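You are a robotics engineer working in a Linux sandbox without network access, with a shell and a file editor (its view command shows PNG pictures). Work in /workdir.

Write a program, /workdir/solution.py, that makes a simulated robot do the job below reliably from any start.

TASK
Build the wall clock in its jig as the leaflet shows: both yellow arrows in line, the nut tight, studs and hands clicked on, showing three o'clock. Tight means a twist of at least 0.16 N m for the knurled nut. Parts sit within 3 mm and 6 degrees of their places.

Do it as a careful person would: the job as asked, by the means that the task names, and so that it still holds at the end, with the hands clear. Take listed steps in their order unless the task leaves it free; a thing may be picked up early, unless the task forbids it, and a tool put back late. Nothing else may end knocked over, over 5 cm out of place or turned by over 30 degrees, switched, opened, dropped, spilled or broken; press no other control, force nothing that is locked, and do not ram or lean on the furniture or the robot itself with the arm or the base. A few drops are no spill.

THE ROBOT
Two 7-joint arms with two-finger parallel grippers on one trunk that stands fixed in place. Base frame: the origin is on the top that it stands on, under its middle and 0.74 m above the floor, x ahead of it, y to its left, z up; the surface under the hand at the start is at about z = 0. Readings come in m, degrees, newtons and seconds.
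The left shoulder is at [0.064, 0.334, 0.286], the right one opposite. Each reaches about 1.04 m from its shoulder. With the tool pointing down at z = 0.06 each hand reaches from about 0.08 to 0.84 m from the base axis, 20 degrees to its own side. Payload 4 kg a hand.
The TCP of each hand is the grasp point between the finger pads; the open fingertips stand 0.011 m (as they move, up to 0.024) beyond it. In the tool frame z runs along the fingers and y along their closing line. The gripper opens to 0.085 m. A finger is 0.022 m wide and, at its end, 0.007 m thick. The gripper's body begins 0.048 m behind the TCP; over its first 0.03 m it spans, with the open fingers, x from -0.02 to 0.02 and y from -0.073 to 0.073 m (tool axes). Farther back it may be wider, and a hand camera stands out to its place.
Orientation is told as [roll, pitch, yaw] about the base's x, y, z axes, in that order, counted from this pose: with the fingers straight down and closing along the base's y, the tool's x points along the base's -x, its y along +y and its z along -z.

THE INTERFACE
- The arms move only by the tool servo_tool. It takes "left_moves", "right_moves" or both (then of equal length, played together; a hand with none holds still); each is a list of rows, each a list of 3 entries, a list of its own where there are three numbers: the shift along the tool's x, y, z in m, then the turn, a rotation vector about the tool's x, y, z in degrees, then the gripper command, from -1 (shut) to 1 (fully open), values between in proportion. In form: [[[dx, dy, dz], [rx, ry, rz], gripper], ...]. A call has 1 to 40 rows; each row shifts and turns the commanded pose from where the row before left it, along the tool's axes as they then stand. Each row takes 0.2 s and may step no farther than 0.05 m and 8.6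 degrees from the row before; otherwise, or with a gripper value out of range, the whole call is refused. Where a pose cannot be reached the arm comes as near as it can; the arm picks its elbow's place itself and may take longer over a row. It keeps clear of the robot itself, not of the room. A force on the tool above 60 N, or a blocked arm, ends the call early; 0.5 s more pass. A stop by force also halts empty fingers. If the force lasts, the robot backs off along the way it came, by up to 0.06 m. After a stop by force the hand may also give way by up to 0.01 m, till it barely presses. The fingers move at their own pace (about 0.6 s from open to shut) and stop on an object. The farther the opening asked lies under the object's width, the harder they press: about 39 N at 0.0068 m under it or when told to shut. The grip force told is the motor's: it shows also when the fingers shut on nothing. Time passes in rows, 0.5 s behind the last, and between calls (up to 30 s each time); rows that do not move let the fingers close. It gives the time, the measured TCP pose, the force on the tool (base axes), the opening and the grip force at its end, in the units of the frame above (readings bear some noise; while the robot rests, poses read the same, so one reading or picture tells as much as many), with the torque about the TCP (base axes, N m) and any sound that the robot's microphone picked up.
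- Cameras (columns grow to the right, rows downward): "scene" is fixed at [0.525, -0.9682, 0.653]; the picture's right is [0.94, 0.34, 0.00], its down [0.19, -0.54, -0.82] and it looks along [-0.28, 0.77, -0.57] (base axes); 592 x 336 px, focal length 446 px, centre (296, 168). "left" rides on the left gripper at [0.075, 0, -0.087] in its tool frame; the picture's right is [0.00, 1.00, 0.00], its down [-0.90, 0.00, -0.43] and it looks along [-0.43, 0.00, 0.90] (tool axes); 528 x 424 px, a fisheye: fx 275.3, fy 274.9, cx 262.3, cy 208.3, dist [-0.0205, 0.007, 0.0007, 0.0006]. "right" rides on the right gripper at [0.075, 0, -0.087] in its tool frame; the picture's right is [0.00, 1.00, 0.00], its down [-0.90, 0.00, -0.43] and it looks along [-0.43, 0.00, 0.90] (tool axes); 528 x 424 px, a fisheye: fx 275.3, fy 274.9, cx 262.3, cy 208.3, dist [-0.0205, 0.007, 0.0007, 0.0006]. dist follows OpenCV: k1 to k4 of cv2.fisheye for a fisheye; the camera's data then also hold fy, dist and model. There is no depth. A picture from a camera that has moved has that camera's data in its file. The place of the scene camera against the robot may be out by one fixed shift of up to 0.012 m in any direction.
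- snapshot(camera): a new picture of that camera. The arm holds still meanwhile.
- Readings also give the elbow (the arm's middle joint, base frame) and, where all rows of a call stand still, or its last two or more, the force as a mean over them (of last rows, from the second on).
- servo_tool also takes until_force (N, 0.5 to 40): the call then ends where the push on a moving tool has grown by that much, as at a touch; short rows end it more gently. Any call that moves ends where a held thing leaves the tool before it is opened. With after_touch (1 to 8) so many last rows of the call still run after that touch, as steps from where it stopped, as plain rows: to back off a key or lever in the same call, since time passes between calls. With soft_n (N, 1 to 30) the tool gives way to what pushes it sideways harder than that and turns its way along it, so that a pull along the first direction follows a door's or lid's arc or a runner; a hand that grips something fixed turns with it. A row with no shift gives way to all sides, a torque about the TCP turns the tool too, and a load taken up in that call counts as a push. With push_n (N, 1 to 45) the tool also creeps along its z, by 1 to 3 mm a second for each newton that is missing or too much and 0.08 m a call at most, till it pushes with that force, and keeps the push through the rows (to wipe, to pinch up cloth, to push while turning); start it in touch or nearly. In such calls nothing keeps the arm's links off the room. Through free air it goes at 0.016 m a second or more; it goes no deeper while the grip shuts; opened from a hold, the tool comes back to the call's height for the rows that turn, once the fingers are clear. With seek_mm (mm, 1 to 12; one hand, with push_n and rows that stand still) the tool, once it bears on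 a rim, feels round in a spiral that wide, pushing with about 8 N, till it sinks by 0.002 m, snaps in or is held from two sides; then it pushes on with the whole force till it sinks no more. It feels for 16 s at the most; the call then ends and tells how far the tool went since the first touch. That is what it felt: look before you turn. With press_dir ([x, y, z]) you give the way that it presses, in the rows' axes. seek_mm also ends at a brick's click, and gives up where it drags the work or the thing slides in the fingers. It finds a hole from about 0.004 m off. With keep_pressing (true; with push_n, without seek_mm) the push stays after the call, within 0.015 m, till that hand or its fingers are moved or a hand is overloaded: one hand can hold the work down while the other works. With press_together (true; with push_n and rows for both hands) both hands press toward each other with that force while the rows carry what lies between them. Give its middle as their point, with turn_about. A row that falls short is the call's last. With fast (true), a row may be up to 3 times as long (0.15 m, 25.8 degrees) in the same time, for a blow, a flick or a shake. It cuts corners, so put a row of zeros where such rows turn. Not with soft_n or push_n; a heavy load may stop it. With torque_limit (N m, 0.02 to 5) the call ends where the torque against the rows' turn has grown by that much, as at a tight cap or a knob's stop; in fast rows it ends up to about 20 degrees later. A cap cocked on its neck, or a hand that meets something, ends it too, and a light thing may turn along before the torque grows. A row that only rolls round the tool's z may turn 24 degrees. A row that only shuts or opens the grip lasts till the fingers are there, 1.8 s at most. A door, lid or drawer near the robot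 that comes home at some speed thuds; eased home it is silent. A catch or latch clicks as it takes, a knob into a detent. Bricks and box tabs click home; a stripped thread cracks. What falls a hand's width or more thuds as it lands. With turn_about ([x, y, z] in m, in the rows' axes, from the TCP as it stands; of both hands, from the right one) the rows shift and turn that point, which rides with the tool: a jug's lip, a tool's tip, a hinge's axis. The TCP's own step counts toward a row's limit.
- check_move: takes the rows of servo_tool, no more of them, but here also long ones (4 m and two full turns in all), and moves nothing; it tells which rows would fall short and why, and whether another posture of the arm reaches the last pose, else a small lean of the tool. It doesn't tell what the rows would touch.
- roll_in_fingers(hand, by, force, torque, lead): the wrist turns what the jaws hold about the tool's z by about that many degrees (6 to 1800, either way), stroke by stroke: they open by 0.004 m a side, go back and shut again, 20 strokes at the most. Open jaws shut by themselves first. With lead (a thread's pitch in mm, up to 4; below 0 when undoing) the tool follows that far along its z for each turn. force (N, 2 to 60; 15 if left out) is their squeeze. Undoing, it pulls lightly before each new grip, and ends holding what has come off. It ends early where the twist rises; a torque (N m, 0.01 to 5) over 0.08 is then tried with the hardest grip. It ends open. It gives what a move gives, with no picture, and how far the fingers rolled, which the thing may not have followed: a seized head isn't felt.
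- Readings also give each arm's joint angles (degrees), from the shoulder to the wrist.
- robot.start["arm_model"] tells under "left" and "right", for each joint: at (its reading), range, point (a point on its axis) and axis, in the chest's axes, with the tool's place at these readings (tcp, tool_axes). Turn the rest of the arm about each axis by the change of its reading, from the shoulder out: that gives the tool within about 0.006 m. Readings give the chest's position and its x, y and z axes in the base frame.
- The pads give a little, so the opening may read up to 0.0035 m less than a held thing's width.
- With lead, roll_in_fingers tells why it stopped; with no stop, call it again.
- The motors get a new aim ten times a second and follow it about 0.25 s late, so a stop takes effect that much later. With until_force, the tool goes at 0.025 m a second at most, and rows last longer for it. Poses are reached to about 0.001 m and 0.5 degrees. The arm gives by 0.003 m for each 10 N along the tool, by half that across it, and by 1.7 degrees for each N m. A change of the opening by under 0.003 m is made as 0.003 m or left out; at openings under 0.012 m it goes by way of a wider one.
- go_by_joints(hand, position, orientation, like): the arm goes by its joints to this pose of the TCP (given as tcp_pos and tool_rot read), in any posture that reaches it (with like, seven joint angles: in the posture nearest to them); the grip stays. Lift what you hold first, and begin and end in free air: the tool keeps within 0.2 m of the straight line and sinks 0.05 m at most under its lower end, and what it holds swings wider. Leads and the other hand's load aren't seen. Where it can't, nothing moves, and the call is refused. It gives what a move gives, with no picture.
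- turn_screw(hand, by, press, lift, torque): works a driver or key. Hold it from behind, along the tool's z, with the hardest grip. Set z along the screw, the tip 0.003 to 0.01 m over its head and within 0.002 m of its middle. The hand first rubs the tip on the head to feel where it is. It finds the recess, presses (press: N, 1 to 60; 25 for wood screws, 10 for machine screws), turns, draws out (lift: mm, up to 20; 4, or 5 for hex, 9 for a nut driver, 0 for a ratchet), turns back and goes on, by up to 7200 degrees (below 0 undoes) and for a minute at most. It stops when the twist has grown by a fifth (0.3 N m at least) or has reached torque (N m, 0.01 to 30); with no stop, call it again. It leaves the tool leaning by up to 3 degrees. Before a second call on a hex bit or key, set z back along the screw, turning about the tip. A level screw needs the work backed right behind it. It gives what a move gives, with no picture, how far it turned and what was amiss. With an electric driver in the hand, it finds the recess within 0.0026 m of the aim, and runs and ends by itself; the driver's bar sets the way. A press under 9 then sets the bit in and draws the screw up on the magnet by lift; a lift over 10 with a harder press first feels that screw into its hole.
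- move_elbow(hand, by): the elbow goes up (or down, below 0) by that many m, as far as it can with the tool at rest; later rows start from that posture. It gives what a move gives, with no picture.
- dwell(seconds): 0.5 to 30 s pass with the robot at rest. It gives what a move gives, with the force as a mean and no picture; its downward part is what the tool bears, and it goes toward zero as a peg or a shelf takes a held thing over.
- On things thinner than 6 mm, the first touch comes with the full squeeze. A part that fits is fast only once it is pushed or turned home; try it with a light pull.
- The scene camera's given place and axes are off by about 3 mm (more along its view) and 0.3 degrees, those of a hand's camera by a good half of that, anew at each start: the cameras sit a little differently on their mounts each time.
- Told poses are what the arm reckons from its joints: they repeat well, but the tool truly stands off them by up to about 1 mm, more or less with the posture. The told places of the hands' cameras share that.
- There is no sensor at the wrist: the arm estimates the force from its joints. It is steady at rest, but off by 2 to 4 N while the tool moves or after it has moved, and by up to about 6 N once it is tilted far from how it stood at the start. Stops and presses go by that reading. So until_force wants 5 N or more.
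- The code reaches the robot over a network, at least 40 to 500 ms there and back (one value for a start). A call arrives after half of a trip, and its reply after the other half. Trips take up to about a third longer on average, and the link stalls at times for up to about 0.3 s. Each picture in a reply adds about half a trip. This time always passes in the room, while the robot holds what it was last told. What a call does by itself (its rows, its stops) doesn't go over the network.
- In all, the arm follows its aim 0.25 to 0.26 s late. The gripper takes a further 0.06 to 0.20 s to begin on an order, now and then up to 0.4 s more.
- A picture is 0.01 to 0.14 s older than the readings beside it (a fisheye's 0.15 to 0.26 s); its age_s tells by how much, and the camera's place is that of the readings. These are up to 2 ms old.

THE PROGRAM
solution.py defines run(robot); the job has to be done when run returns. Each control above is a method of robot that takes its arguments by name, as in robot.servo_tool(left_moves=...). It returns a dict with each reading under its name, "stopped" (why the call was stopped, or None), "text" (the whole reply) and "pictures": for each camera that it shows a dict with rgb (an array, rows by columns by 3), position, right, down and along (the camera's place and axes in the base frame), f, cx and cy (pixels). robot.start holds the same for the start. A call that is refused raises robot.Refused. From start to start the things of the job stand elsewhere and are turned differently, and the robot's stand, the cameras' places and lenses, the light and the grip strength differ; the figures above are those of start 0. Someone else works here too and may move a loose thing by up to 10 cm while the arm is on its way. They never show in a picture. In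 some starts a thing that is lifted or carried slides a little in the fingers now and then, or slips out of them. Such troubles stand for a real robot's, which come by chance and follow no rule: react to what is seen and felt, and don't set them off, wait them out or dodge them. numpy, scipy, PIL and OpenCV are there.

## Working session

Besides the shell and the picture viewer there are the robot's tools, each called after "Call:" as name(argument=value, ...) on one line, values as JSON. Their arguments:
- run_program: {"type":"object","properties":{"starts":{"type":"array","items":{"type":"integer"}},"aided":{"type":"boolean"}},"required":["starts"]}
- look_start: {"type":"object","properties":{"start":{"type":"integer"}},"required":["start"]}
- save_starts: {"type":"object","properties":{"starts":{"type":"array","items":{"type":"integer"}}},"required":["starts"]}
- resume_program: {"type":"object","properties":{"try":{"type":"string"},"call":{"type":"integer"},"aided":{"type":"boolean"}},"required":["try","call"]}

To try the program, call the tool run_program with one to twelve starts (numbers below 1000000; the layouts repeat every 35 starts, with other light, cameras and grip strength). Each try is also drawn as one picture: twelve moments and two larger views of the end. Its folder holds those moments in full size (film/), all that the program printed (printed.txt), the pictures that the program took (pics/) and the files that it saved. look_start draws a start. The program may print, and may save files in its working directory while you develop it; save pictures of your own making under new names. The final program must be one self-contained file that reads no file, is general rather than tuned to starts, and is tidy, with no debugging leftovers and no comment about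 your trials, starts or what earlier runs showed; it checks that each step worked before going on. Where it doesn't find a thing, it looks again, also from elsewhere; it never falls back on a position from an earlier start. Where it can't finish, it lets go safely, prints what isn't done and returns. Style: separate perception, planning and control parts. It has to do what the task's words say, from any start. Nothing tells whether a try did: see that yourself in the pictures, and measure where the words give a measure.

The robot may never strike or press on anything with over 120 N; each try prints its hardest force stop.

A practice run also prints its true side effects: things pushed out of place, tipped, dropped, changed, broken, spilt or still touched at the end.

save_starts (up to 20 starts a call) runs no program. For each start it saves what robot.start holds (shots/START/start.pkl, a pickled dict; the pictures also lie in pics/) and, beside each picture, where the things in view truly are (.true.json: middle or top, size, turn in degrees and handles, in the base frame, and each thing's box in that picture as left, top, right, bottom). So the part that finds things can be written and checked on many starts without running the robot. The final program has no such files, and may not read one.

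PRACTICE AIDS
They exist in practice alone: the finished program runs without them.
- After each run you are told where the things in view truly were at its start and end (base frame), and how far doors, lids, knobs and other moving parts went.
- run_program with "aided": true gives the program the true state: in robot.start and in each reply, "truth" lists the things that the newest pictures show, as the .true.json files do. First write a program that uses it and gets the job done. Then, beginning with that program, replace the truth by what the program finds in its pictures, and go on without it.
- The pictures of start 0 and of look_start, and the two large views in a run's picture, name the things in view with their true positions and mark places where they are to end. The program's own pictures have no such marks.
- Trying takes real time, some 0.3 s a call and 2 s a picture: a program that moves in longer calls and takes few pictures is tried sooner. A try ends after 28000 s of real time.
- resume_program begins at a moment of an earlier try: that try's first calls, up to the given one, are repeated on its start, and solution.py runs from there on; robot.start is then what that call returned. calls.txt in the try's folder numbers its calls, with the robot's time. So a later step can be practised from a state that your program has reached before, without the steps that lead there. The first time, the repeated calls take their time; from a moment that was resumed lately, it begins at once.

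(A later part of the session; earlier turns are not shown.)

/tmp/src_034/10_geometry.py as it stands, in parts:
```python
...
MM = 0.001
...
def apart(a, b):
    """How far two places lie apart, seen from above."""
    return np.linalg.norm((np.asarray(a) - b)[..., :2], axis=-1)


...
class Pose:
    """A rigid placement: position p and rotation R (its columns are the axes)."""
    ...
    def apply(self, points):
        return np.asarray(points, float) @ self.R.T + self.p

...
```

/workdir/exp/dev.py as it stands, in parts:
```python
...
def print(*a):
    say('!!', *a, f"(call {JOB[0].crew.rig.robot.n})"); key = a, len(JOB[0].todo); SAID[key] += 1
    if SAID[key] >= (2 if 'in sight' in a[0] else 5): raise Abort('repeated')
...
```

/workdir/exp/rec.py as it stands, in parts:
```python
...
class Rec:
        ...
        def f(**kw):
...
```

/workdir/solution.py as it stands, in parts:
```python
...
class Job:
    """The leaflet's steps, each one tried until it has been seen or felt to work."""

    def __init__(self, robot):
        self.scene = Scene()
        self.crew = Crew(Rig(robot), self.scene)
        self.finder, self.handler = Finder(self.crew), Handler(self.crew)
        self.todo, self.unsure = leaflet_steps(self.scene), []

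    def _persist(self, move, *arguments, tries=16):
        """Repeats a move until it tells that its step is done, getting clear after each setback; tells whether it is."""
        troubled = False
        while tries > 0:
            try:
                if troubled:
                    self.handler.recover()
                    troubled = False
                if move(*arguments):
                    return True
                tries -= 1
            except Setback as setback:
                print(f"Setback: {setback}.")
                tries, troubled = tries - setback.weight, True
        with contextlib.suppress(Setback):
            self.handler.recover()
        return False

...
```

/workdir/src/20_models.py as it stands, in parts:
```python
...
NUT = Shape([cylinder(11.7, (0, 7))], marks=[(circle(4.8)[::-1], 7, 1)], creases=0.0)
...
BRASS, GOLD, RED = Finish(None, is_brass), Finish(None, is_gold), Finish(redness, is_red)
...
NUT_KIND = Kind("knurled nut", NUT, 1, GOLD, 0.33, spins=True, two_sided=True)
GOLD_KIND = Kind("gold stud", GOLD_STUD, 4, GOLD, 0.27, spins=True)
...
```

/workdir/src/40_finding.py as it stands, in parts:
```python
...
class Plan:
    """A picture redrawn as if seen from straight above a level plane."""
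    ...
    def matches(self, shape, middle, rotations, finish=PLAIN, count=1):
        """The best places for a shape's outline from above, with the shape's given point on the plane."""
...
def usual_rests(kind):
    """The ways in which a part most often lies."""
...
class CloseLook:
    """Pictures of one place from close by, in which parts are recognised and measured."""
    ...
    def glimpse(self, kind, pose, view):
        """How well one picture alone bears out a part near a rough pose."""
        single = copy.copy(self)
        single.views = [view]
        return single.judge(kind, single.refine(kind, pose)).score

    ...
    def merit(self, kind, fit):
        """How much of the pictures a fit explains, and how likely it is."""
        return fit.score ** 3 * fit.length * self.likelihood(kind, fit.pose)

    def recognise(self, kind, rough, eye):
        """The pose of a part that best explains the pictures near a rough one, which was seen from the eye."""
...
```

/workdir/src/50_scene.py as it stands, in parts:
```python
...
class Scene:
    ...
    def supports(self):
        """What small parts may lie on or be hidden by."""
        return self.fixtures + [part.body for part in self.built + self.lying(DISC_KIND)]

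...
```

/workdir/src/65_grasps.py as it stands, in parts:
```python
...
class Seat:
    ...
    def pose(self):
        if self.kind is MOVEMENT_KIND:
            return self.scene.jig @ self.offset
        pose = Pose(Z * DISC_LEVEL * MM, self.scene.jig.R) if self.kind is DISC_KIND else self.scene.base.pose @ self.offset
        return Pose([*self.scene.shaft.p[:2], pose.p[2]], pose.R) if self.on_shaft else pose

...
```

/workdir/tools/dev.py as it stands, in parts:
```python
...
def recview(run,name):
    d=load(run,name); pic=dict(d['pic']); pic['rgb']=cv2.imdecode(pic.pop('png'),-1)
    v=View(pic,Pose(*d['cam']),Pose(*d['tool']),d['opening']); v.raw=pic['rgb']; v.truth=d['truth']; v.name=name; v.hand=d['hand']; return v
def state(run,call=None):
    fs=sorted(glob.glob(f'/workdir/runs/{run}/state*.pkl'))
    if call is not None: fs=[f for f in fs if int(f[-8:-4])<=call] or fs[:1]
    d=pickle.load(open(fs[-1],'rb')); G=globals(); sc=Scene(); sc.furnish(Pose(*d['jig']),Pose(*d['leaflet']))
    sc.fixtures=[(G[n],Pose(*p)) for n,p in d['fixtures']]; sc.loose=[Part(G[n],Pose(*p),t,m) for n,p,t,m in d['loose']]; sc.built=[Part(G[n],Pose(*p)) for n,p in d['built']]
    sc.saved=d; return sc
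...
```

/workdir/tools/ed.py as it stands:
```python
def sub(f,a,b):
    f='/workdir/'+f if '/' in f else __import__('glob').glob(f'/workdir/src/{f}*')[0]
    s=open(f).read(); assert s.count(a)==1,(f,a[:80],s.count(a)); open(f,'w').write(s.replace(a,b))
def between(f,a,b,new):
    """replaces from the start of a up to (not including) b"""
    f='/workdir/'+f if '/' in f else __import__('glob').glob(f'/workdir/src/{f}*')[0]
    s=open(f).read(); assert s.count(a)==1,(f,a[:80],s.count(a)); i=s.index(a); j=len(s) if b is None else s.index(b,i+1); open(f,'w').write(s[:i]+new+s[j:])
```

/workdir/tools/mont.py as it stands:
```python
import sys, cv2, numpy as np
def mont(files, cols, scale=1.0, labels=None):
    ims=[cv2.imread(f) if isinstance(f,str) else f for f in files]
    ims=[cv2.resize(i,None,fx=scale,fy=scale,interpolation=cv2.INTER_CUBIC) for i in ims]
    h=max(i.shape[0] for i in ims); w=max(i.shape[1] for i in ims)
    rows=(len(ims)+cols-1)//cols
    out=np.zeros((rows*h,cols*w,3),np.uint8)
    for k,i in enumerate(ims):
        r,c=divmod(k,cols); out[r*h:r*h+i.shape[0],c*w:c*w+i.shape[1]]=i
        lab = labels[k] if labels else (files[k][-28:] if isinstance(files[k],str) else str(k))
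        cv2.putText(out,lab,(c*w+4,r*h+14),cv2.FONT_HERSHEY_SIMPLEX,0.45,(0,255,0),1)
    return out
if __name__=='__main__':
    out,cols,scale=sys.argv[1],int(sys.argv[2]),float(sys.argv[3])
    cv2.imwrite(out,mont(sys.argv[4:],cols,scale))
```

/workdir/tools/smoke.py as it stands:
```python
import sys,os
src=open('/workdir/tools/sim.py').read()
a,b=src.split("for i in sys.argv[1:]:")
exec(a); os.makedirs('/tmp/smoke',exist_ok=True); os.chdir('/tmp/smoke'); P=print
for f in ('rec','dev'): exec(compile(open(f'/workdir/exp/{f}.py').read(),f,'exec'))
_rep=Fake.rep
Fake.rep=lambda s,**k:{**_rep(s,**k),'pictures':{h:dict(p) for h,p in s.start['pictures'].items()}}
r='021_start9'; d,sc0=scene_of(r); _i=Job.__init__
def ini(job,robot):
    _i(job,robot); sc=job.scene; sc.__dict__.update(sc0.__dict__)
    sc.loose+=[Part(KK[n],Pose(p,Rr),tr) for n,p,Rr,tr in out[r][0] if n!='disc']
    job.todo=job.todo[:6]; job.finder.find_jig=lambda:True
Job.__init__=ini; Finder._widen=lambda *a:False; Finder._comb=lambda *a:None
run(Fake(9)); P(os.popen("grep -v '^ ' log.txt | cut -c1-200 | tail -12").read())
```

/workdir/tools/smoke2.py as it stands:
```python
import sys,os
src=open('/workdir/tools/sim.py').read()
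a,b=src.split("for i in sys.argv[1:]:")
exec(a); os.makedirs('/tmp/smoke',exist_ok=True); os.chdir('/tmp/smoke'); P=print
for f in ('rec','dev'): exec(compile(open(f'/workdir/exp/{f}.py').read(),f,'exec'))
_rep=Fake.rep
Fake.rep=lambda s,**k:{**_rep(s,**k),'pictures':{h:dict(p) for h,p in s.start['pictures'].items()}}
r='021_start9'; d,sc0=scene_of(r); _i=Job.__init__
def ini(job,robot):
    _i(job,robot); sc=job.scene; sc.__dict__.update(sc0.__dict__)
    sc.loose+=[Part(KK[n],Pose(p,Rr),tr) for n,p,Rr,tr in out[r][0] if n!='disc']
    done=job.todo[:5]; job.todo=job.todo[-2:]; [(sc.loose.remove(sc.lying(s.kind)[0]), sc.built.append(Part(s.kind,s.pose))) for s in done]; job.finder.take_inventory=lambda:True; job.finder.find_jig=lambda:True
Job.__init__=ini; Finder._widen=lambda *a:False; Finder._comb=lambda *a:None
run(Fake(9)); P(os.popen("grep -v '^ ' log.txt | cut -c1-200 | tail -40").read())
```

```bash
cd /workdir; grep "^> stock \['v0052" runs/048_start317/log.txt | cut -c1-400; cat > /tmp/t13.py <<'E'
exec(open('/workdir/tools/dev.py').read())
r='048_start317'; sc=state(r,52); c=sc.jig.apply(np.array([-71.8,-240.4,11.7])*MM); vs=[recview(r,n) for n in ('v0052','v0055')]
look=CloseLook(vs,sc.supports())
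for fin in (BRASS,GOLD):
    NUT_KIND.finish=fin; f=look.recognise(NUT_KIND,Pose(c-NUT_KIND.middle),vs[0].camera.p); print('nut',round(f.score,2),round(f.pose.tilt),round(look.merit(NUT_KIND,f),1))
    for v in vs: print([(round(m.score,2),round(look.glimpse(NUT_KIND,m.pose,v),2),round(apart(m.pose.p,c)*1000)) for m in Plan(v,c,0.06).matches(NUT,NUT_KIND.middle,usual_rests(NUT_KIND),fin,2)])
g=look.recognise(GOLD_KIND,Pose(c-GOLD_KIND.middle),vs[0].camera.p); print('gold',round(g.score,2),round(look.merit(GOLD_KIND,g),1))
E
OMP_NUM_THREADS=1 python3 /tmp/t13.py
```

```text
> stock ['v0052', 'v0055'] at [ -55.7 -183.6   12.2]: ['hour 0.69'] knurled nut@[ -71.8 -240.4    8.2] tilt 0 yaw 131.7 tr 0.63; minute hand@[ -24.7 -188.1   20.9] tilt 15 yaw -89.4 tr 0.77; hour hand@[ -56.6 -157.4   19.4] tilt 0 yaw -90.0 tr 0.79; steel washer@[-100.7 -197.3   18.7] tilt 0 yaw -124.7 tr 0.72 cpu 8.4
nut 0.58 0 30.8
[(0.73, 0.72, 3)]
[(0.67, 0.56, 2), (0.24, 0.05, 45)]
nut 0.58 0 30.8
[(0.73, 0.72, 3)]
[(0.67, 0.56, 2), (0.24, 0.05, 45)]
gold 0.45 7.1
```

```bash
cd /workdir; cat > /tmp/e6.py <<'E'
exec(open('/workdir/tools/ed.py').read())
sub('90','''    """The leaflet's steps, each one tried until it has been seen or felt to work."""

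''','''    """The leaflet's steps, each one tried until it has been seen or felt to work, or the patience (s) is spent."""

    PATIENCE = 4000.0

''')
sub('90',"        while tries > 0:\n","        while tries > 0 and self.crew.rig.readings[\"time_s\"] < self.PATIENCE:\n")
E
python3 /tmp/e6.py; export OMP_NUM_THREADS=1; python3 tools/build.py exp/rec.py exp/dev.py; (python3 tools/smoke.py 2>&1 | grep '^!!' | tail -4) & (python3 tools/smoke2.py 2>&1 | grep '^!!' | tail -3); wait; python3 tools/build.py; python3 -m pyflakes solution.py 2>&1 | head; head -30 solution.py; awk 'length>125' solution.py | wc -l; grep -n -i 'pickle\|open(\|debug\|TODO\b\|trial' solution.py | grep -v 'self.todo\|job.todo' | head; cp solution.py /workdir/final_049.py
```

```text
3256 lines
!! The clock is built. (call 66)
!! END 103.45499999999998 cpu 2.522988378 MB 105
!! The clock is built. (call 188)
!! END 510.75728554208644 cpu 16.677850294 MB 112
3158 lines
python3.13: No module named pyflakes
"""Builds the wall clock in its jig, in the order of the leaflet.

Parts of the program:
  geometry    poses and convex solids
  models      shapes of the parts, the fixtures and the robot's hand
  perception  cameras, outline fitting, finding things in pictures
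  planning    arm kinematics, clearance, choice of grasps and routes
  control     moving the arms and feeling for contact
  the job     the leaflet's steps, each one checked and repeated if need be
"""
import collections
import contextlib
import copy
import functools
import itertools
import typing

import cv2
import numpy as np
from scipy.optimize import least_squares
from scipy.spatial.transform import Rotation

MM = 0.001
X, Y, Z = np.eye(3)


# ======================================================================================
# Geometry
# ======================================================================================

4
```

Call:
run_program(starts=[400,403,406,409,412,415,418,421,424,427,430,433], aided=false)

```text
start 400: the program ran to its end; ended at 3086 s after 1145 calls; force stops 0; side effects: none; picture: runs/049_start400/film.png
truly, at the start (base frame, m): clock movement middle [0.132, -0.15, 0.026], turned 45.0 degrees; rubber washer middle [0.356, -0.302, 0.019], turned -45.0 degrees; poured disc middle [0.214, 0.066, 0.057], turned -20.0 degrees; steel washer middle [0.391, -0.339, 0.019], turned -43.0 degrees; knurled nut middle [0.454, -0.357, 0.012], turned 42.0 degrees; hour hand middle [0.425, -0.294, 0.021], turned -45.0 degrees; minute hand middle [0.455, -0.262, 0.02], turned -139.0 degrees; gold hour stud middle [0.697, -0.275, 0.008], turned -67.0 degrees; white hour stud middle [0.172, -0.219, 0.006], turned -3.0 degrees; white hour stud middle [0.364, -0.485, 0.006], turned 139.0 degrees; gold hour stud middle [0.25, -0.366, 0.008], turned -33.0 degrees; white hour stud middle [0.627, -0.167, 0.006], turned -45.0 degrees; white hour stud middle [0.405, 0.009, 0.006], turned 12.0 degrees; gold hour stud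 middle [0.493, -0.399, 0.008], turned -60.0 degrees; white hour stud middle [0.56, -0.373, 0.006], turned -16.0 degrees; white hour stud middle [0.44, -0.041, 0.006], turned -2.0 degrees
truly, at the end (base frame, m): poured disc middle [0.324, -0.129, 0.059], turned -45.0 degrees; knurled nut middle [0.324, -0.129, 0.071], turned 33.0 degrees; hour hand middle [0.425, -0.294, 0.021], turned -45.0 degrees; minute hand middle [0.465, -0.253, 0.002], turned 43.0 degrees; gold hour stud middle [0.376, -0.077, 0.067], turned -50.0 degrees; white hour stud middle [0.395, -0.11, 0.067], turned 101.0 degrees; gold hour stud middle [0.376, -0.181, 0.067], turned -61.0 degrees; white hour stud middle [0.305, -0.201, 0.067], turned 26.0 degrees; white hour stud middle [0.252, -0.148, 0.067], turned 169.0 degrees; gold hour stud middle [0.272, -0.181, 0.067], turned -33.0 degrees; white hour stud middle [0.252, -0.11, 0.067], turned -21.0 degrees; gold hour stud middle [0.271, -0.077, 0.067], turned -123.0 degrees; white hour stud middle [0.343, -0.2, 0.067], turned 171.0 degrees; white hour stud middle [0.395, -0.148, 0.067], turned 92.0 degrees
Setback: the right arm didn't get through: stopped in row 23 (right hand): the held thing left the tool; the commanded pose is now the measured one.
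Setback: the left arm didn't get through: stopped in row 18 (left hand): the held thing left the tool; the commanded pose is now the measured one.
Setback: the fingers missed the white stud.
Setback: the white stud isn't where it was.
Setback: the white stud isn't where it was.
Setback: the fingers missed the white stud.
Setback: the white stud isn't where it was.
Setback: no hand gets at the white stud.
Setback: no hand gets at the white stud.
Setback: no hand gets at the white stud.
Setback: no hand gets at the white stud.
Setback: no hand gets at the white stud.
Setback: no hand gets at the white stud.
Setback: no hand gets at the white stud.
Setback: no hand gets at the white stud.
Setback: no hand gets at the white stud.
Setback: no hand gets at the white stud.
Not done: stud at 11, hour hand, minute hand.

start 403: the program ran to its end; ended at 2272 s after 1047 calls; force stops 0; side effects: none; picture: runs/049_start403/film.png
truly, at the start (base frame, m): clock movement middle [0.108, -0.174, 0.026], turned -179.0 degrees; rubber washer middle [0.356, -0.302, 0.019], turned -45.0 degrees; poured disc middle [0.214, 0.066, 0.057], turned -20.0 degrees; steel washer middle [0.392, -0.339, 0.019], turned -45.0 degrees; knurled nut middle [0.437, -0.359, 0.017], turned 46.0 degrees; hour hand middle [0.423, -0.297, 0.021], turned -46.0 degrees; minute hand middle [0.444, -0.272, 0.022], turned -135.0 degrees; gold hour stud middle [0.702, -0.246, 0.008], turned 144.0 degrees; white hour stud middle [0.47, -0.428, 0.006], turned -8.0 degrees; white hour stud middle [0.663, -0.157, 0.006], turned 135.0 degrees; gold hour stud middle [0.241, -0.186, 0.007], turned -63.0 degrees; white hour stud middle [0.482, -0.074, 0.006], turned -67.0 degrees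; white hour stud middle [0.45, -0.029, 0.006], turned 24.0 degrees; gold hour stud middle [0.624, -0.379, 0.008], turned -122.0 degrees; white hour stud middle [0.255, -0.257, 0.006], turned 175.0 degrees; white hour stud middle [0.168, -0.102, 0.006], turned 155.0 degrees
truly, at the end (base frame, m): poured disc middle [0.324, -0.129, 0.059], turned -47.0 degrees; knurled nut middle [0.324, -0.129, 0.071], turned 39.0 degrees; hour hand middle [0.338, -0.143, 0.08], turned -46.0 degrees; minute hand middle [0.345, -0.109, 0.088], turned -47.0 degrees; gold hour stud middle [0.378, -0.078, 0.067], turned 144.0 degrees; white hour stud middle [0.341, -0.201, 0.067], turned 126.0 degrees; white hour stud middle [0.252, -0.146, 0.067], turned -100.0 degrees; gold hour stud middle [0.375, -0.182, 0.067], turned 82.0 degrees; white hour stud middle [0.345, -0.058, 0.067], turned -109.0 degrees; white hour stud middle [0.253, -0.107, 0.067], turned 112.0 degrees; gold hour stud middle [0.273, -0.075, 0.067], turned -46.0 degrees; white hour stud middle [0.303, -0.2, 0.067], turned -90.0 degrees; white hour stud middle [0.307, -0.057, 0.067], turned -133.0 degrees; gold hour stud middle [0.27, -0.179, 0.067], turned 159.0 degrees; white hour stud middle [0.395, -0.15, 0.067], turned -177.0 degrees; white hour stud middle [0.396, -0.112, 0.067], turned -46.0 degrees
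Setback: the gold stud isn't where it was.
Setback: the fingers missed the hour hand.
The clock is built.

start 406: the program ran to its end; ended at 2547 s after 1239 calls; force stops 0; side effects: none; picture: runs/049_start406/film.png
truly, at the start (base frame, m): clock movement middle [-0.005, 0.126, 0.026], turned 127.0 degrees; rubber washer middle [0.138, 0.035, 0.019], turned -90.0 degrees; poured disc middle [0.298, 0.395, 0.057], turned -65.0 degrees; steel washer middle [0.138, -0.017, 0.019], turned -90.0 degrees; knurled nut middle [0.183, -0.076, 0.012], turned -10.0 degrees; hour hand middle [0.182, 0.003, 0.022], turned -90.0 degrees; minute hand middle [0.229, -0.022, 0.028], turned 175.0 degrees; gold hour stud middle [0.421, 0.166, 0.008], turned 117.0 degrees; white hour stud middle [0.439, -0.15, 0.006], turned 30.0 degrees; white hour stud middle [0.412, -0.031, 0.006], turned -31.0 degrees; gold hour stud middle [0.16, -0.149, 0.008], turned 84.0 degrees; white hour stud middle [0.372, 0.138, 0.006], turned -162.0 degrees; white hour stud middle [0.344, 0.276, 0.006], turned 4.0 degrees; gold hour stud middle [0.165, 0.318, 0.008], turned 83.0 degrees; white hour stud middle [0.403, 0.066, 0.006], turned -173.0 degrees; white hour stud middle [0.23, 0.241, 0.012], turned -4.0 degrees
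truly, at the end (base frame, m): clock movement middle [0.247, 0.18, 0.066], turned -90.0 degrees; poured disc middle [0.238, 0.18, 0.059], turned -91.0 degrees; steel washer middle [0.238, 0.18, 0.067], turned -75.0 degrees; knurled nut middle [0.238, 0.18, 0.071], turned -46.0 degrees; hour hand middle [0.238, 0.16, 0.08], turned -91.0 degrees; minute hand middle [0.268, 0.18, 0.088], turned -91.0 degrees; gold hour stud middle [0.236, 0.106, 0.067], turned 130.0 degrees; white hour stud middle [0.301, 0.142, 0.067], turned -116.0 degrees; white hour stud middle [0.2, 0.117, 0.067], turned 16.0 degrees; gold hour stud middle [0.24, 0.254, 0.067], turned 76.0 degrees; white hour stud middle [0.203, 0.245, 0.067], turned -63.0 degrees; white hour stud middle [0.277, 0.244, 0.067], turned -42.0 degrees; gold hour stud middle [0.312, 0.179, 0.067], turned 80.0 degrees; white hour stud middle [0.175, 0.219, 0.067], turned 175.0 degrees; white hour stud middle [0.173, 0.145, 0.067], turned -170.0 degrees; gold hour stud middle [0.164, 0.182, 0.067], turned 143.0 degrees
Setback: the white stud isn't where it was.
Setback: the gold stud isn't where it was.
Setback: the right arm didn't get through: stopped (right hand): the held thing left the tool; the commanded pose is now the measured one.
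Setback: the fingers missed the minute hand.
Setback: the fingers missed the minute hand.
The clock is built.

start 409: the program ran to its end; ended at 2722 s after 1198 calls; force stops 0; side effects: none; picture: runs/049_start409/film.png
truly, at the start (base frame, m): clock movement middle [0.085, -0.096, 0.026], turned 79.0 degrees; rubber washer middle [0.32, -0.267, 0.019], turned -45.0 degrees; poured disc middle [0.179, 0.101, 0.057], turned -20.0 degrees; steel washer middle [0.357, -0.303, 0.019], turned -45.0 degrees; knurled nut middle [0.41, -0.322, 0.012], turned 49.0 degrees; hour hand middle [0.374, -0.258, 0.022], turned -45.0 degrees; minute hand middle [0.409, -0.237, 0.022], turned -135.0 degrees; gold hour stud middle [0.452, -0.415, 0.008], turned -63.0 degrees; white hour stud middle [0.409, -0.1, 0.006], turned -61.0 degrees; white hour stud middle [0.193, -0.016, 0.006], turned 53.0 degrees; gold hour stud middle [0.322, -0.156, 0.014], turned 3.0 degrees; white hour stud middle [0.323, 0.085, 0.006], turned -165.0 degrees; white hour stud middle [0.633, -0.257, 0.006], turned 73.0 degrees; gold hour stud middle [0.434, -0.033, 0.008], turned 85.0 degrees; white hour stud middle [0.369, -0.08, 0.012], turned 22.0 degrees; white hour stud middle [0.562, -0.15, 0.006], turned -90.0 degrees
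truly, at the end (base frame, m): poured disc middle [0.288, -0.093, 0.059], turned -45.0 degrees; knurled nut middle [0.288, -0.093, 0.071], turned 35.0 degrees; hour hand middle [0.303, -0.107, 0.08], turned -44.0 degrees; minute hand middle [0.309, -0.072, 0.088], turned -46.0 degrees; gold hour stud middle [0.341, -0.041, 0.067], turned -53.0 degrees; white hour stud middle [0.27, -0.021, 0.067], turned -6.0 degrees; gold hour stud middle [0.34, -0.145, 0.067], turned 24.0 degrees; white hour stud middle [0.217, -0.073, 0.067], turned 174.0 degrees; gold hour stud middle [0.236, -0.144, 0.067], turned 74.0 degrees; gold hour stud middle [0.236, -0.04, 0.067], turned 82.0 degrees; white hour stud middle [0.308, -0.021, 0.067], turned -106.0 degrees
Setback: the disc doesn't sit right yet.
Setback: the white stud isn't where it was.
Setback: the white stud isn't where it was.
The clock is built.

start 412: the program ran to its end; ended at 1841 s after 892 calls; force stops 0; side effects: none; picture: runs/049_start412/film.png
truly, at the start (base frame, m): clock movement middle [0.135, -0.148, 0.026], turned 19.0 degrees; rubber washer middle [0.356, -0.302, 0.019], turned -45.0 degrees; poured disc middle [0.214, 0.066, 0.057], turned -20.0 degrees; steel washer middle [0.392, -0.339, 0.019], turned -45.0 degrees; knurled nut middle [0.445, -0.358, 0.012], turned 52.0 degrees; hour hand middle [0.416, -0.305, 0.021], turned -43.0 degrees; minute hand middle [0.444, -0.272, 0.022], turned -135.0 degrees; gold hour stud middle [0.49, -0.08, 0.008], turned 95.0 degrees; white hour stud middle [0.626, -0.29, 0.006], turned -92.0 degrees; white hour stud middle [0.301, -0.294, 0.006], turned 33.0 degrees; gold hour stud middle [0.475, -0.325, 0.016], turned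 36.0 degrees; white hour stud middle [0.551, -0.129, 0.006], turned 40.0 degrees; white hour stud middle [0.446, -0.113, 0.006], turned -122.0 degrees; gold hour stud middle [0.447, -0.492, 0.008], turned 111.0 degrees; white hour stud middle [0.402, -0.002, 0.006], turned -92.0 degrees; white hour stud middle [0.624, -0.142, 0.006], turned 170.0 degrees
truly, at the end (base frame, m): poured disc middle [0.324, -0.129, 0.059], turned -46.0 degrees; knurled nut middle [0.324, -0.129, 0.071], turned 57.0 degrees; hour hand middle [0.338, -0.143, 0.08], turned -46.0 degrees; minute hand middle [0.344, -0.107, 0.088], turned -44.0 degrees; gold hour stud middle [0.375, -0.182, 0.067], turned 87.0 degrees; white hour stud middle [0.396, -0.111, 0.067], turned -78.0 degrees; white hour stud middle [0.306, -0.057, 0.067], turned 177.0 degrees; gold hour stud middle [0.271, -0.18, 0.067], turned 50.0 degrees; white hour stud middle [0.395, -0.149, 0.067], turned -158.0 degrees; white hour stud middle [0.345, -0.058, 0.067], turned -147.0 degrees; gold hour stud middle [0.378, -0.078, 0.067], turned 128.0 degrees; white hour stud middle [0.252, -0.147, 0.067], turned 173.0 degrees; white hour stud middle [0.253, -0.108, 0.067], turned -31.0 degrees; gold hour stud middle [0.273, -0.076, 0.067], turned -114.0 degrees; white hour stud middle [0.304, -0.2, 0.067], turned 166.0 degrees; white hour stud middle [0.342, -0.201, 0.067], turned 141.0 degrees
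Setback: the fingers missed the white stud.
Setback: the fingers missed the hour hand.
The clock is built.

start 415: the program ran to its end; ended at 2156 s after 1146 calls; force stops 0; side effects: none; picture: runs/049_start415/film.png
truly, at the start (base frame, m): clock movement middle [0.101, -0.125, 0.026], turned 145.0 degrees; rubber washer middle [0.356, -0.302, 0.019], turned -45.0 degrees; poured disc middle [0.214, 0.066, 0.057], turned -20.0 degrees; steel washer middle [0.392, -0.339, 0.019], turned -45.0 degrees; knurled nut middle [0.443, -0.356, 0.012], turned 36.0 degrees; hour hand middle [0.409, -0.293, 0.022], turned -45.0 degrees; minute hand middle [0.452, -0.255, 0.012], turned -124.0 degrees; gold hour stud middle [0.565, -0.31, 0.008], turned -49.0 degrees; white hour stud middle [0.195, -0.376, 0.006], turned 10.0 degrees; white hour stud middle [0.319, -0.248, 0.006], turned -42.0 degrees; gold hour stud middle [0.455, -0.08, 0.008], turned 25.0 degrees; white hour stud middle [0.384, -0.008, 0.006], turned 11.0 degrees; white hour stud middle [0.494, -0.061, 0.006], turned -38.0 degrees; gold hour stud middle [0.484, -0.411, 0.008], turned -57.0 degrees; white hour stud middle [0.593, -0.414, 0.006], turned 153.0 degrees; white hour stud middle [0.518, -0.373, 0.006], turned 171.0 degrees
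truly, at the end (base frame, m): poured disc middle [0.324, -0.129, 0.059], turned -46.0 degrees; knurled nut middle [0.324, -0.129, 0.071], turned 39.0 degrees; hour hand middle [0.338, -0.143, 0.08], turned -45.0 degrees; minute hand middle [0.345, -0.108, 0.088], turned -45.0 degrees; gold hour stud middle [0.376, -0.183, 0.067], turned -28.0 degrees; white hour stud middle [0.253, -0.109, 0.067], turned -83.0 degrees; white hour stud middle [0.304, -0.2, 0.067], turned 168.0 degrees; gold hour stud middle [0.273, -0.076, 0.067], turned 38.0 degrees; white hour stud middle [0.342, -0.201, 0.067], turned -134.0 degrees; gold hour stud middle [0.378, -0.078, 0.067], turned -39.0 degrees; white hour stud middle [0.306, -0.058, 0.067], turned -87.0 degrees; gold hour stud middle [0.271, -0.181, 0.067], turned -56.0 degrees; white hour stud middle [0.252, -0.147, 0.067], turned -46.0 degrees
Setback: the movement isn't where it was.
Setback: the stud at 8 doesn't show on its seat.
The clock is built.

start 418: the program ran to its end; ended at 2237 s after 1127 calls; force stops 0; side effects: none; picture: runs/049_start418/film.png
truly, at the start (base frame, m): clock movement middle [0.098, -0.104, 0.026], turned -166.0 degrees; rubber washer middle [0.321, -0.267, 0.019], turned -39.0 degrees; poured disc middle [0.179, 0.101, 0.057], turned -20.0 degrees; steel washer middle [0.357, -0.303, 0.019], turned -45.0 degrees; knurled nut middle [0.394, -0.34, 0.022], turned 45.0 degrees; hour hand middle [0.401, -0.278, 0.019], turned -54.0 degrees; minute hand middle [0.423, -0.241, 0.026], turned -133.0 degrees; gold hour stud middle [0.561, -0.244, 0.008], turned -143.0 degrees; white hour stud middle [0.203, -0.348, 0.006], turned -82.0 degrees; white hour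 stud middle [0.395, -0.106, 0.006], turned -129.0 degrees; gold hour stud middle [0.431, -0.008, 0.008], turned 165.0 degrees; white hour stud middle [0.28, -0.333, 0.006], turned -62.0 degrees; white hour stud middle [0.315, 0.059, 0.006], turned -33.0 degrees; gold hour stud middle [0.416, -0.073, 0.008], turned 154.0 degrees; white hour stud middle [0.182, -0.144, 0.006], turned -89.0 degrees; white hour stud middle [0.385, -0.443, 0.006], turned -145.0 degrees
truly, at the end (base frame, m): clock movement middle [0.295, -0.086, 0.066], turned -45.0 degrees; poured disc middle [0.288, -0.093, 0.059], turned -46.0 degrees; knurled nut middle [0.289, -0.093, 0.071], turned 41.0 degrees; hour hand middle [0.303, -0.107, 0.08], turned -45.0 degrees; minute hand middle [0.31, -0.072, 0.088], turned -46.0 degrees; gold hour stud middle [0.342, -0.042, 0.067], turned -129.0 degrees; white hour stud middle [0.36, -0.075, 0.067], turned 38.0 degrees; white hour stud middle [0.268, -0.164, 0.067], turned -93.0 degrees; gold hour stud middle [0.235, -0.144, 0.067], turned -179.0 degrees; white hour stud middle [0.217, -0.11, 0.067], turned -44.0 degrees; white hour stud middle [0.218, -0.072, 0.067], turned 142.0 degrees; gold hour stud middle [0.34, -0.146, 0.068], turned 167.0 degrees; white hour stud middle [0.31, -0.022, 0.067], turned -153.0 degrees; white hour stud middle [0.359, -0.114, 0.067], turned -87.0 degrees; gold hour stud middle [0.238, -0.039, 0.067], turned 125.0 degrees; white hour stud middle [0.306, -0.164, 0.067], turned 85.0 degrees
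Setback: the white stud isn't where it was.
Setback: the disc doesn't sit right yet.
Setback: the white stud isn't where it was.
Setback: there is no free way for the right arm.
Setback: there is no free way for the right arm.
Setback: there is no free way for the left arm.
Setback: there is no free way for the left arm.
Setback: there is no free way for the left arm.
Setback: the fingers missed the minute hand.
The clock is built.

start 421: the program ran to its end; ended at 2547 s after 1072 calls; force stops 0; side effects: none; picture: runs/049_start421/film.png
truly, at the start (base frame, m): clock movement middle [0.103, -0.088, 0.026], turned 122.0 degrees; rubber washer middle [0.356, -0.302, 0.019], turned -45.0 degrees; poured disc middle [0.214, 0.066, 0.057], turned -20.0 degrees; steel washer middle [0.392, -0.339, 0.019], turned -45.0 degrees; knurled nut middle [0.449, -0.366, 0.012], turned 39.0 degrees; hour hand middle [0.409, -0.293, 0.022], turned -45.0 degrees; minute hand middle [0.43, -0.272, 0.019], turned -136.0 degrees; gold hour stud middle [0.573, -0.337, 0.008], turned -54.0 degrees; white hour stud middle [0.465, -0.502, 0.006], turned -140.0 degrees; white hour stud middle [0.439, -0.069, 0.006], turned -3.0 degrees; gold hour stud middle [0.588, -0.376, 0.008], turned -129.0 degrees; white hour stud middle [0.323, -0.365, 0.006], turned 33.0 degrees; white hour stud middle [0.265, -0.417, 0.006], turned -58.0 degrees; gold hour stud middle [0.274, -0.244, 0.008], turned 27.0 degrees; white hour stud middle [0.402, -0.21, 0.008], turned 11.0 degrees; white hour stud middle [0.352, 0.012, 0.006], turned -167.0 degrees
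truly, at the end (base frame, m): clock movement middle [0.33, -0.122, 0.066], turned -44.0 degrees; poured disc middle [0.324, -0.129, 0.059], turned -46.0 degrees; steel washer middle [0.324, -0.128, 0.067], turned -35.0 degrees; knurled nut middle [0.324, -0.129, 0.071], turned 49.0 degrees; hour hand middle [0.338, -0.143, 0.08], turned -45.0 degrees; minute hand middle [0.345, -0.108, 0.088], turned -45.0 degrees; gold hour stud middle [0.377, -0.077, 0.067], turned -25.0 degrees; white hour stud middle [0.306, -0.057, 0.067], turned -119.0 degrees; gold hour stud middle [0.271, -0.18, 0.067], turned -121.0 degrees; white hour stud middle [0.342, -0.2, 0.067], turned 24.0 degrees; gold hour stud middle [0.375, -0.182, 0.067], turned 27.0 degrees; white hour stud middle [0.344, -0.058, 0.067], turned 161.0 degrees; gold hour stud middle [0.272, -0.076, 0.067], turned 104.0 degrees; white hour stud middle [0.253, -0.108, 0.067], turned -6.0 degrees
Setback: the white stud isn't where it was.
Setback: the white stud isn't where it was.
Setback: the fingers missed the white stud.
Setback: the white stud isn't where it was.
The clock is built.

start 424: the program ran to its end; ended at 2110 s after 1024 calls; force stops 0; side effects: none; picture: runs/049_start424/film.png
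truly, at the start (base frame, m): clock movement middle [0.141, -0.123, 0.026], turned 61.0 degrees; rubber washer middle [0.356, -0.302, 0.019], turned -45.0 degrees; poured disc middle [0.214, 0.066, 0.057], turned -20.0 degrees; steel washer middle [0.392, -0.339, 0.019], turned -45.0 degrees; knurled nut middle [0.429, -0.375, 0.022], turned 45.0 degrees; hour hand middle [0.409, -0.293, 0.022], turned -45.0 degrees; minute hand middle [0.458, -0.292, 0.022], turned -126.0 degrees; gold hour stud middle [0.255, -0.249, 0.008], turned -152.0 degrees; white hour stud middle [0.538, -0.397, 0.006], turned 33.0 degrees; white hour stud middle [0.441, -0.085, 0.006], turned 40.0 degrees; gold hour stud middle [0.659, -0.25, 0.008], turned -29.0 degrees; white hour stud middle [0.353, 0.045, 0.006], turned -29.0 degrees; white hour stud middle [0.369, 0.012, 0.006], turned -50.0 degrees; gold hour stud middle [0.631, -0.352, 0.008], turned -172.0 degrees; white hour stud middle [0.579, -0.301, 0.006], turned -164.0 degrees; white hour stud middle [0.223, -0.2, 0.006], turned 53.0 degrees
truly, at the end (base frame, m): poured disc middle [0.324, -0.128, 0.059], turned -46.0 degrees; knurled nut middle [0.324, -0.128, 0.071], turned 43.0 degrees; hour hand middle [0.338, -0.143, 0.08], turned -45.0 degrees; minute hand middle [0.345, -0.108, 0.088], turned -46.0 degrees; gold hour stud middle [0.375, -0.182, 0.067], turned -147.0 degrees; white hour stud middle [0.395, -0.149, 0.067], turned 73.0 degrees; white hour stud middle [0.303, -0.2, 0.067], turned -77.0 degrees; gold hour stud middle [0.377, -0.077, 0.067], turned -30.0 degrees; white hour stud middle [0.306, -0.057, 0.067], turned 81.0 degrees; white hour stud middle [0.344, -0.057, 0.067], turned -126.0 degrees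; gold hour stud middle [0.27, -0.18, 0.067], turned -157.0 degrees; white hour stud middle [0.341, -0.2, 0.067], turned -92.0 degrees; white hour stud middle [0.252, -0.108, 0.067], turned 119.0 degrees; gold hour stud middle [0.272, -0.075, 0.067], turned 122.0 degrees; white hour stud middle [0.395, -0.111, 0.067], turned 88.0 degrees; white hour stud middle [0.252, -0.146, 0.067], turned -104.0 degrees
Setback: the left arm didn't get through: stopped (left hand): the held thing left the tool; the commanded pose is now the measured one.
The clock is built.

start 427: the program ran to its end; ended at 2210 s after 1052 calls; force stops 0; side effects: none; picture: runs/049_start427/film.png
truly, at the start (base frame, m): clock movement middle [0.131, -0.164, 0.026], turned -50.0 degrees; rubber washer middle [0.356, -0.302, 0.019], turned -45.0 degrees; poured disc middle [0.214, 0.066, 0.057], turned -20.0 degrees; steel washer middle [0.392, -0.339, 0.019], turned -45.0 degrees; knurled nut middle [0.438, -0.362, 0.017], turned 47.0 degrees; hour hand middle [0.409, -0.293, 0.022], turned -45.0 degrees; minute hand middle [0.441, -0.26, 0.022], turned -130.0 degrees; gold hour stud middle [0.375, 0.019, 0.008], turned -165.0 degrees; white hour stud middle [0.296, -0.343, 0.006], turned -7.0 degrees; white hour stud middle [0.446, -0.071, 0.006], turned 92.0 degrees; gold hour stud middle [0.307, -0.003, 0.008], turned -26.0 degrees; white hour stud middle [0.233, -0.404, 0.006], turned -133.0 degrees; white hour stud middle [0.211, -0.195, 0.006], turned 47.0 degrees; gold hour stud middle [0.621, -0.279, 0.008], turned 94.0 degrees; white hour stud middle [0.395, -0.181, 0.012], turned 69.0 degrees; white hour stud middle [0.499, -0.385, 0.006], turned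 -29.0 degrees
truly, at the end (base frame, m): poured disc middle [0.324, -0.129, 0.059], turned -46.0 degrees; knurled nut middle [0.324, -0.129, 0.071], turned 51.0 degrees; hour hand middle [0.338, -0.143, 0.08], turned -46.0 degrees; minute hand middle [0.345, -0.108, 0.088], turned -46.0 degrees; gold hour stud middle [0.375, -0.183, 0.067], turned 173.0 degrees; white hour stud middle [0.252, -0.146, 0.067], turned -45.0 degrees; white hour stud middle [0.307, -0.057, 0.067], turned -123.0 degrees; gold hour stud middle [0.273, -0.075, 0.067], turned -47.0 degrees; white hour stud middle [0.253, -0.108, 0.067], turned 146.0 degrees; gold hour stud middle [0.378, -0.078, 0.067], turned 109.0 degrees; gold hour stud middle [0.271, -0.18, 0.067], turned -118.0 degrees
The clock is built.

start 430: the program ran to its end; ended at 2057 s after 991 calls; force stops 0; side effects: none; picture: runs/049_start430/film.png
truly, at the start (base frame, m): clock movement middle [0.16, -0.218, 0.026], turned 143.0 degrees; rubber washer middle [0.356, -0.302, 0.019], turned -45.0 degrees; poured disc middle [0.214, 0.066, 0.057], turned -20.0 degrees; steel washer middle [0.392, -0.339, 0.019], turned -45.0 degrees; knurled nut middle [0.473, -0.348, 0.012], turned 46.0 degrees; hour hand middle [0.414, -0.303, 0.022], turned -51.0 degrees; minute hand middle [0.444, -0.257, 0.019], turned -137.0 degrees; gold hour stud middle [0.239, -0.238, 0.008], turned 163.0 degrees; white hour stud middle [0.446, -0.123, 0.006], turned 46.0 degrees; white hour stud middle [0.347, -0.027, 0.006], turned 76.0 degrees; gold hour stud middle [0.232, -0.385, 0.008], turned -46.0 degrees; white hour stud middle [0.529, -0.358, 0.006], turned 128.0 degrees; white hour stud middle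 [0.443, -0.076, 0.006], turned -118.0 degrees; gold hour stud middle [0.291, -0.252, 0.008], turned -42.0 degrees; white hour stud middle [0.621, -0.338, 0.006], turned -168.0 degrees; white hour stud middle [0.479, -0.055, 0.006], turned -150.0 degrees
truly, at the end (base frame, m): clock movement middle [0.33, -0.123, 0.066], turned -45.0 degrees; poured disc middle [0.324, -0.129, 0.059], turned -47.0 degrees; steel washer middle [0.324, -0.13, 0.067], turned -37.0 degrees; knurled nut middle [0.324, -0.13, 0.071], turned -102.0 degrees; hour hand middle [0.338, -0.144, 0.08], turned -46.0 degrees; minute hand middle [0.346, -0.11, 0.088], turned -48.0 degrees; gold hour stud middle [0.273, -0.076, 0.067], turned -179.0 degrees; white hour stud middle [0.307, -0.057, 0.067], turned -32.0 degrees; white hour stud middle [0.253, -0.108, 0.067], turned 105.0 degrees; gold hour stud middle [0.378, -0.079, 0.067], turned -63.0 degrees; white hour stud middle [0.396, -0.112, 0.067], turned -81.0 degrees; white hour stud middle [0.252, -0.147, 0.067], turned 38.0 degrees; gold hour stud middle [0.375, -0.183, 0.067], turned -33.0 degrees; white hour stud middle [0.345, -0.059, 0.067], turned -68.0 degrees; white hour stud middle [0.303, -0.2, 0.067], turned -11.0 degrees; gold hour stud middle [0.27, -0.18, 0.067], turned -48.0 degrees
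Setback: the right arm didn't get through: stopped in row 2 (right hand): the held thing left the tool; the commanded pose is now the measured one.
Setback: the fingers missed the minute hand.
The clock is built.

start 433: the program ran to its end; ended at 1892 s after 904 calls; force stops 0; side effects: none; picture: runs/049_start433/film.png
truly, at the start (base frame, m): clock movement middle [0.139, -0.192, 0.026], turned -155.0 degrees; rubber washer middle [0.356, -0.302, 0.019], turned -45.0 degrees; poured disc middle [0.214, 0.066, 0.057], turned -20.0 degrees; steel washer middle [0.392, -0.339, 0.019], turned -45.0 degrees; knurled nut middle [0.429, -0.376, 0.022], turned 45.0 degrees; hour hand middle [0.409, -0.293, 0.022], turned -45.0 degrees; minute hand middle [0.445, -0.272, 0.022], turned -135.0 degrees; gold hour stud middle [0.478, -0.068, 0.008], turned 116.0 degrees; white hour stud middle [0.641, -0.22, 0.006], turned -146.0 degrees; white hour stud middle [0.406, -0.007, 0.006], turned -38.0 degrees; gold hour stud middle [0.35, -0.427, 0.008], turned 45.0 degrees; white hour stud middle [0.284, -0.229, 0.008], turned -95.0 degrees; white hour stud middle [0.439, -0.055, 0.006], turned -7.0 degrees; gold hour stud middle [0.362, -0.035, 0.008], turned 174.0 degrees; white hour stud middle [0.214, -0.087, 0.006], turned -44.0 degrees; white hour stud middle [0.213, -0.384, 0.006], turned 157.0 degrees
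truly, at the end (base frame, m): poured disc middle [0.323, -0.129, 0.059], turned -45.0 degrees; knurled nut middle [0.324, -0.129, 0.071], turned 42.0 degrees; hour hand middle [0.338, -0.143, 0.08], turned -45.0 degrees; minute hand middle [0.344, -0.108, 0.088], turned -44.0 degrees; gold hour stud middle [0.271, -0.077, 0.067], turned 137.0 degrees; white hour stud middle [0.252, -0.148, 0.067], turned -65.0 degrees; white hour stud middle [0.342, -0.057, 0.067], turned -91.0 degrees; gold hour stud middle [0.376, -0.181, 0.067], turned 64.0 degrees; white hour stud middle [0.305, -0.2, 0.067], turned 37.0 degrees; white hour stud middle [0.252, -0.11, 0.067], turned 162.0 degrees; gold hour stud middle [0.271, -0.181, 0.067], turned -177.0 degrees; white hour stud middle [0.343, -0.2, 0.067], turned -82.0 degrees; white hour stud middle [0.395, -0.147, 0.067], turned -120.0 degrees; gold hour stud middle [0.376, -0.076, 0.067], turned 31.0 degrees; white hour stud middle [0.395, -0.109, 0.067], turned 106.0 degrees; white hour stud middle [0.304, -0.057, 0.067], turned -141.0 degrees
The clock is built.
```

```bash
cd /workdir; cmp solution.py final_049.py && echo same; ls runs/049_start400 runs/049_start427; tail -n 40 runs/049_start400/printed.txt
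```

```text
same
runs/049_start400:
calls.txt
film
film.png
pics
printed.txt
solution.py

runs/049_start427:
calls.txt
film
film.png
pics
printed.txt
solution.py
Setback: the right arm didn't get through: stopped in row 23 (right hand): the held thing left the tool; the commanded pose is now the measured one.
Setback: the left arm didn't get through: stopped in row 18 (left hand): the held thing left the tool; the commanded pose is now the measured one.
Setback: the fingers missed the white stud.
Setback: the white stud isn't where it was.
Setback: the white stud isn't where it was.
Setback: the fingers missed the white stud.
Setback: the white stud isn't where it was.
Setback: no hand gets at the white stud.
Setback: no hand gets at the white stud.
Setback: no hand gets at the white stud.
Setback: no hand gets at the white stud.
Setback: no hand gets at the white stud.
Setback: no hand gets at the white stud.
Setback: no hand gets at the white stud.
Setback: no hand gets at the white stud.
Setback: no hand gets at the white stud.
Setback: no hand gets at the white stud.
Not done: stud at 11, hour hand, minute hand.
```

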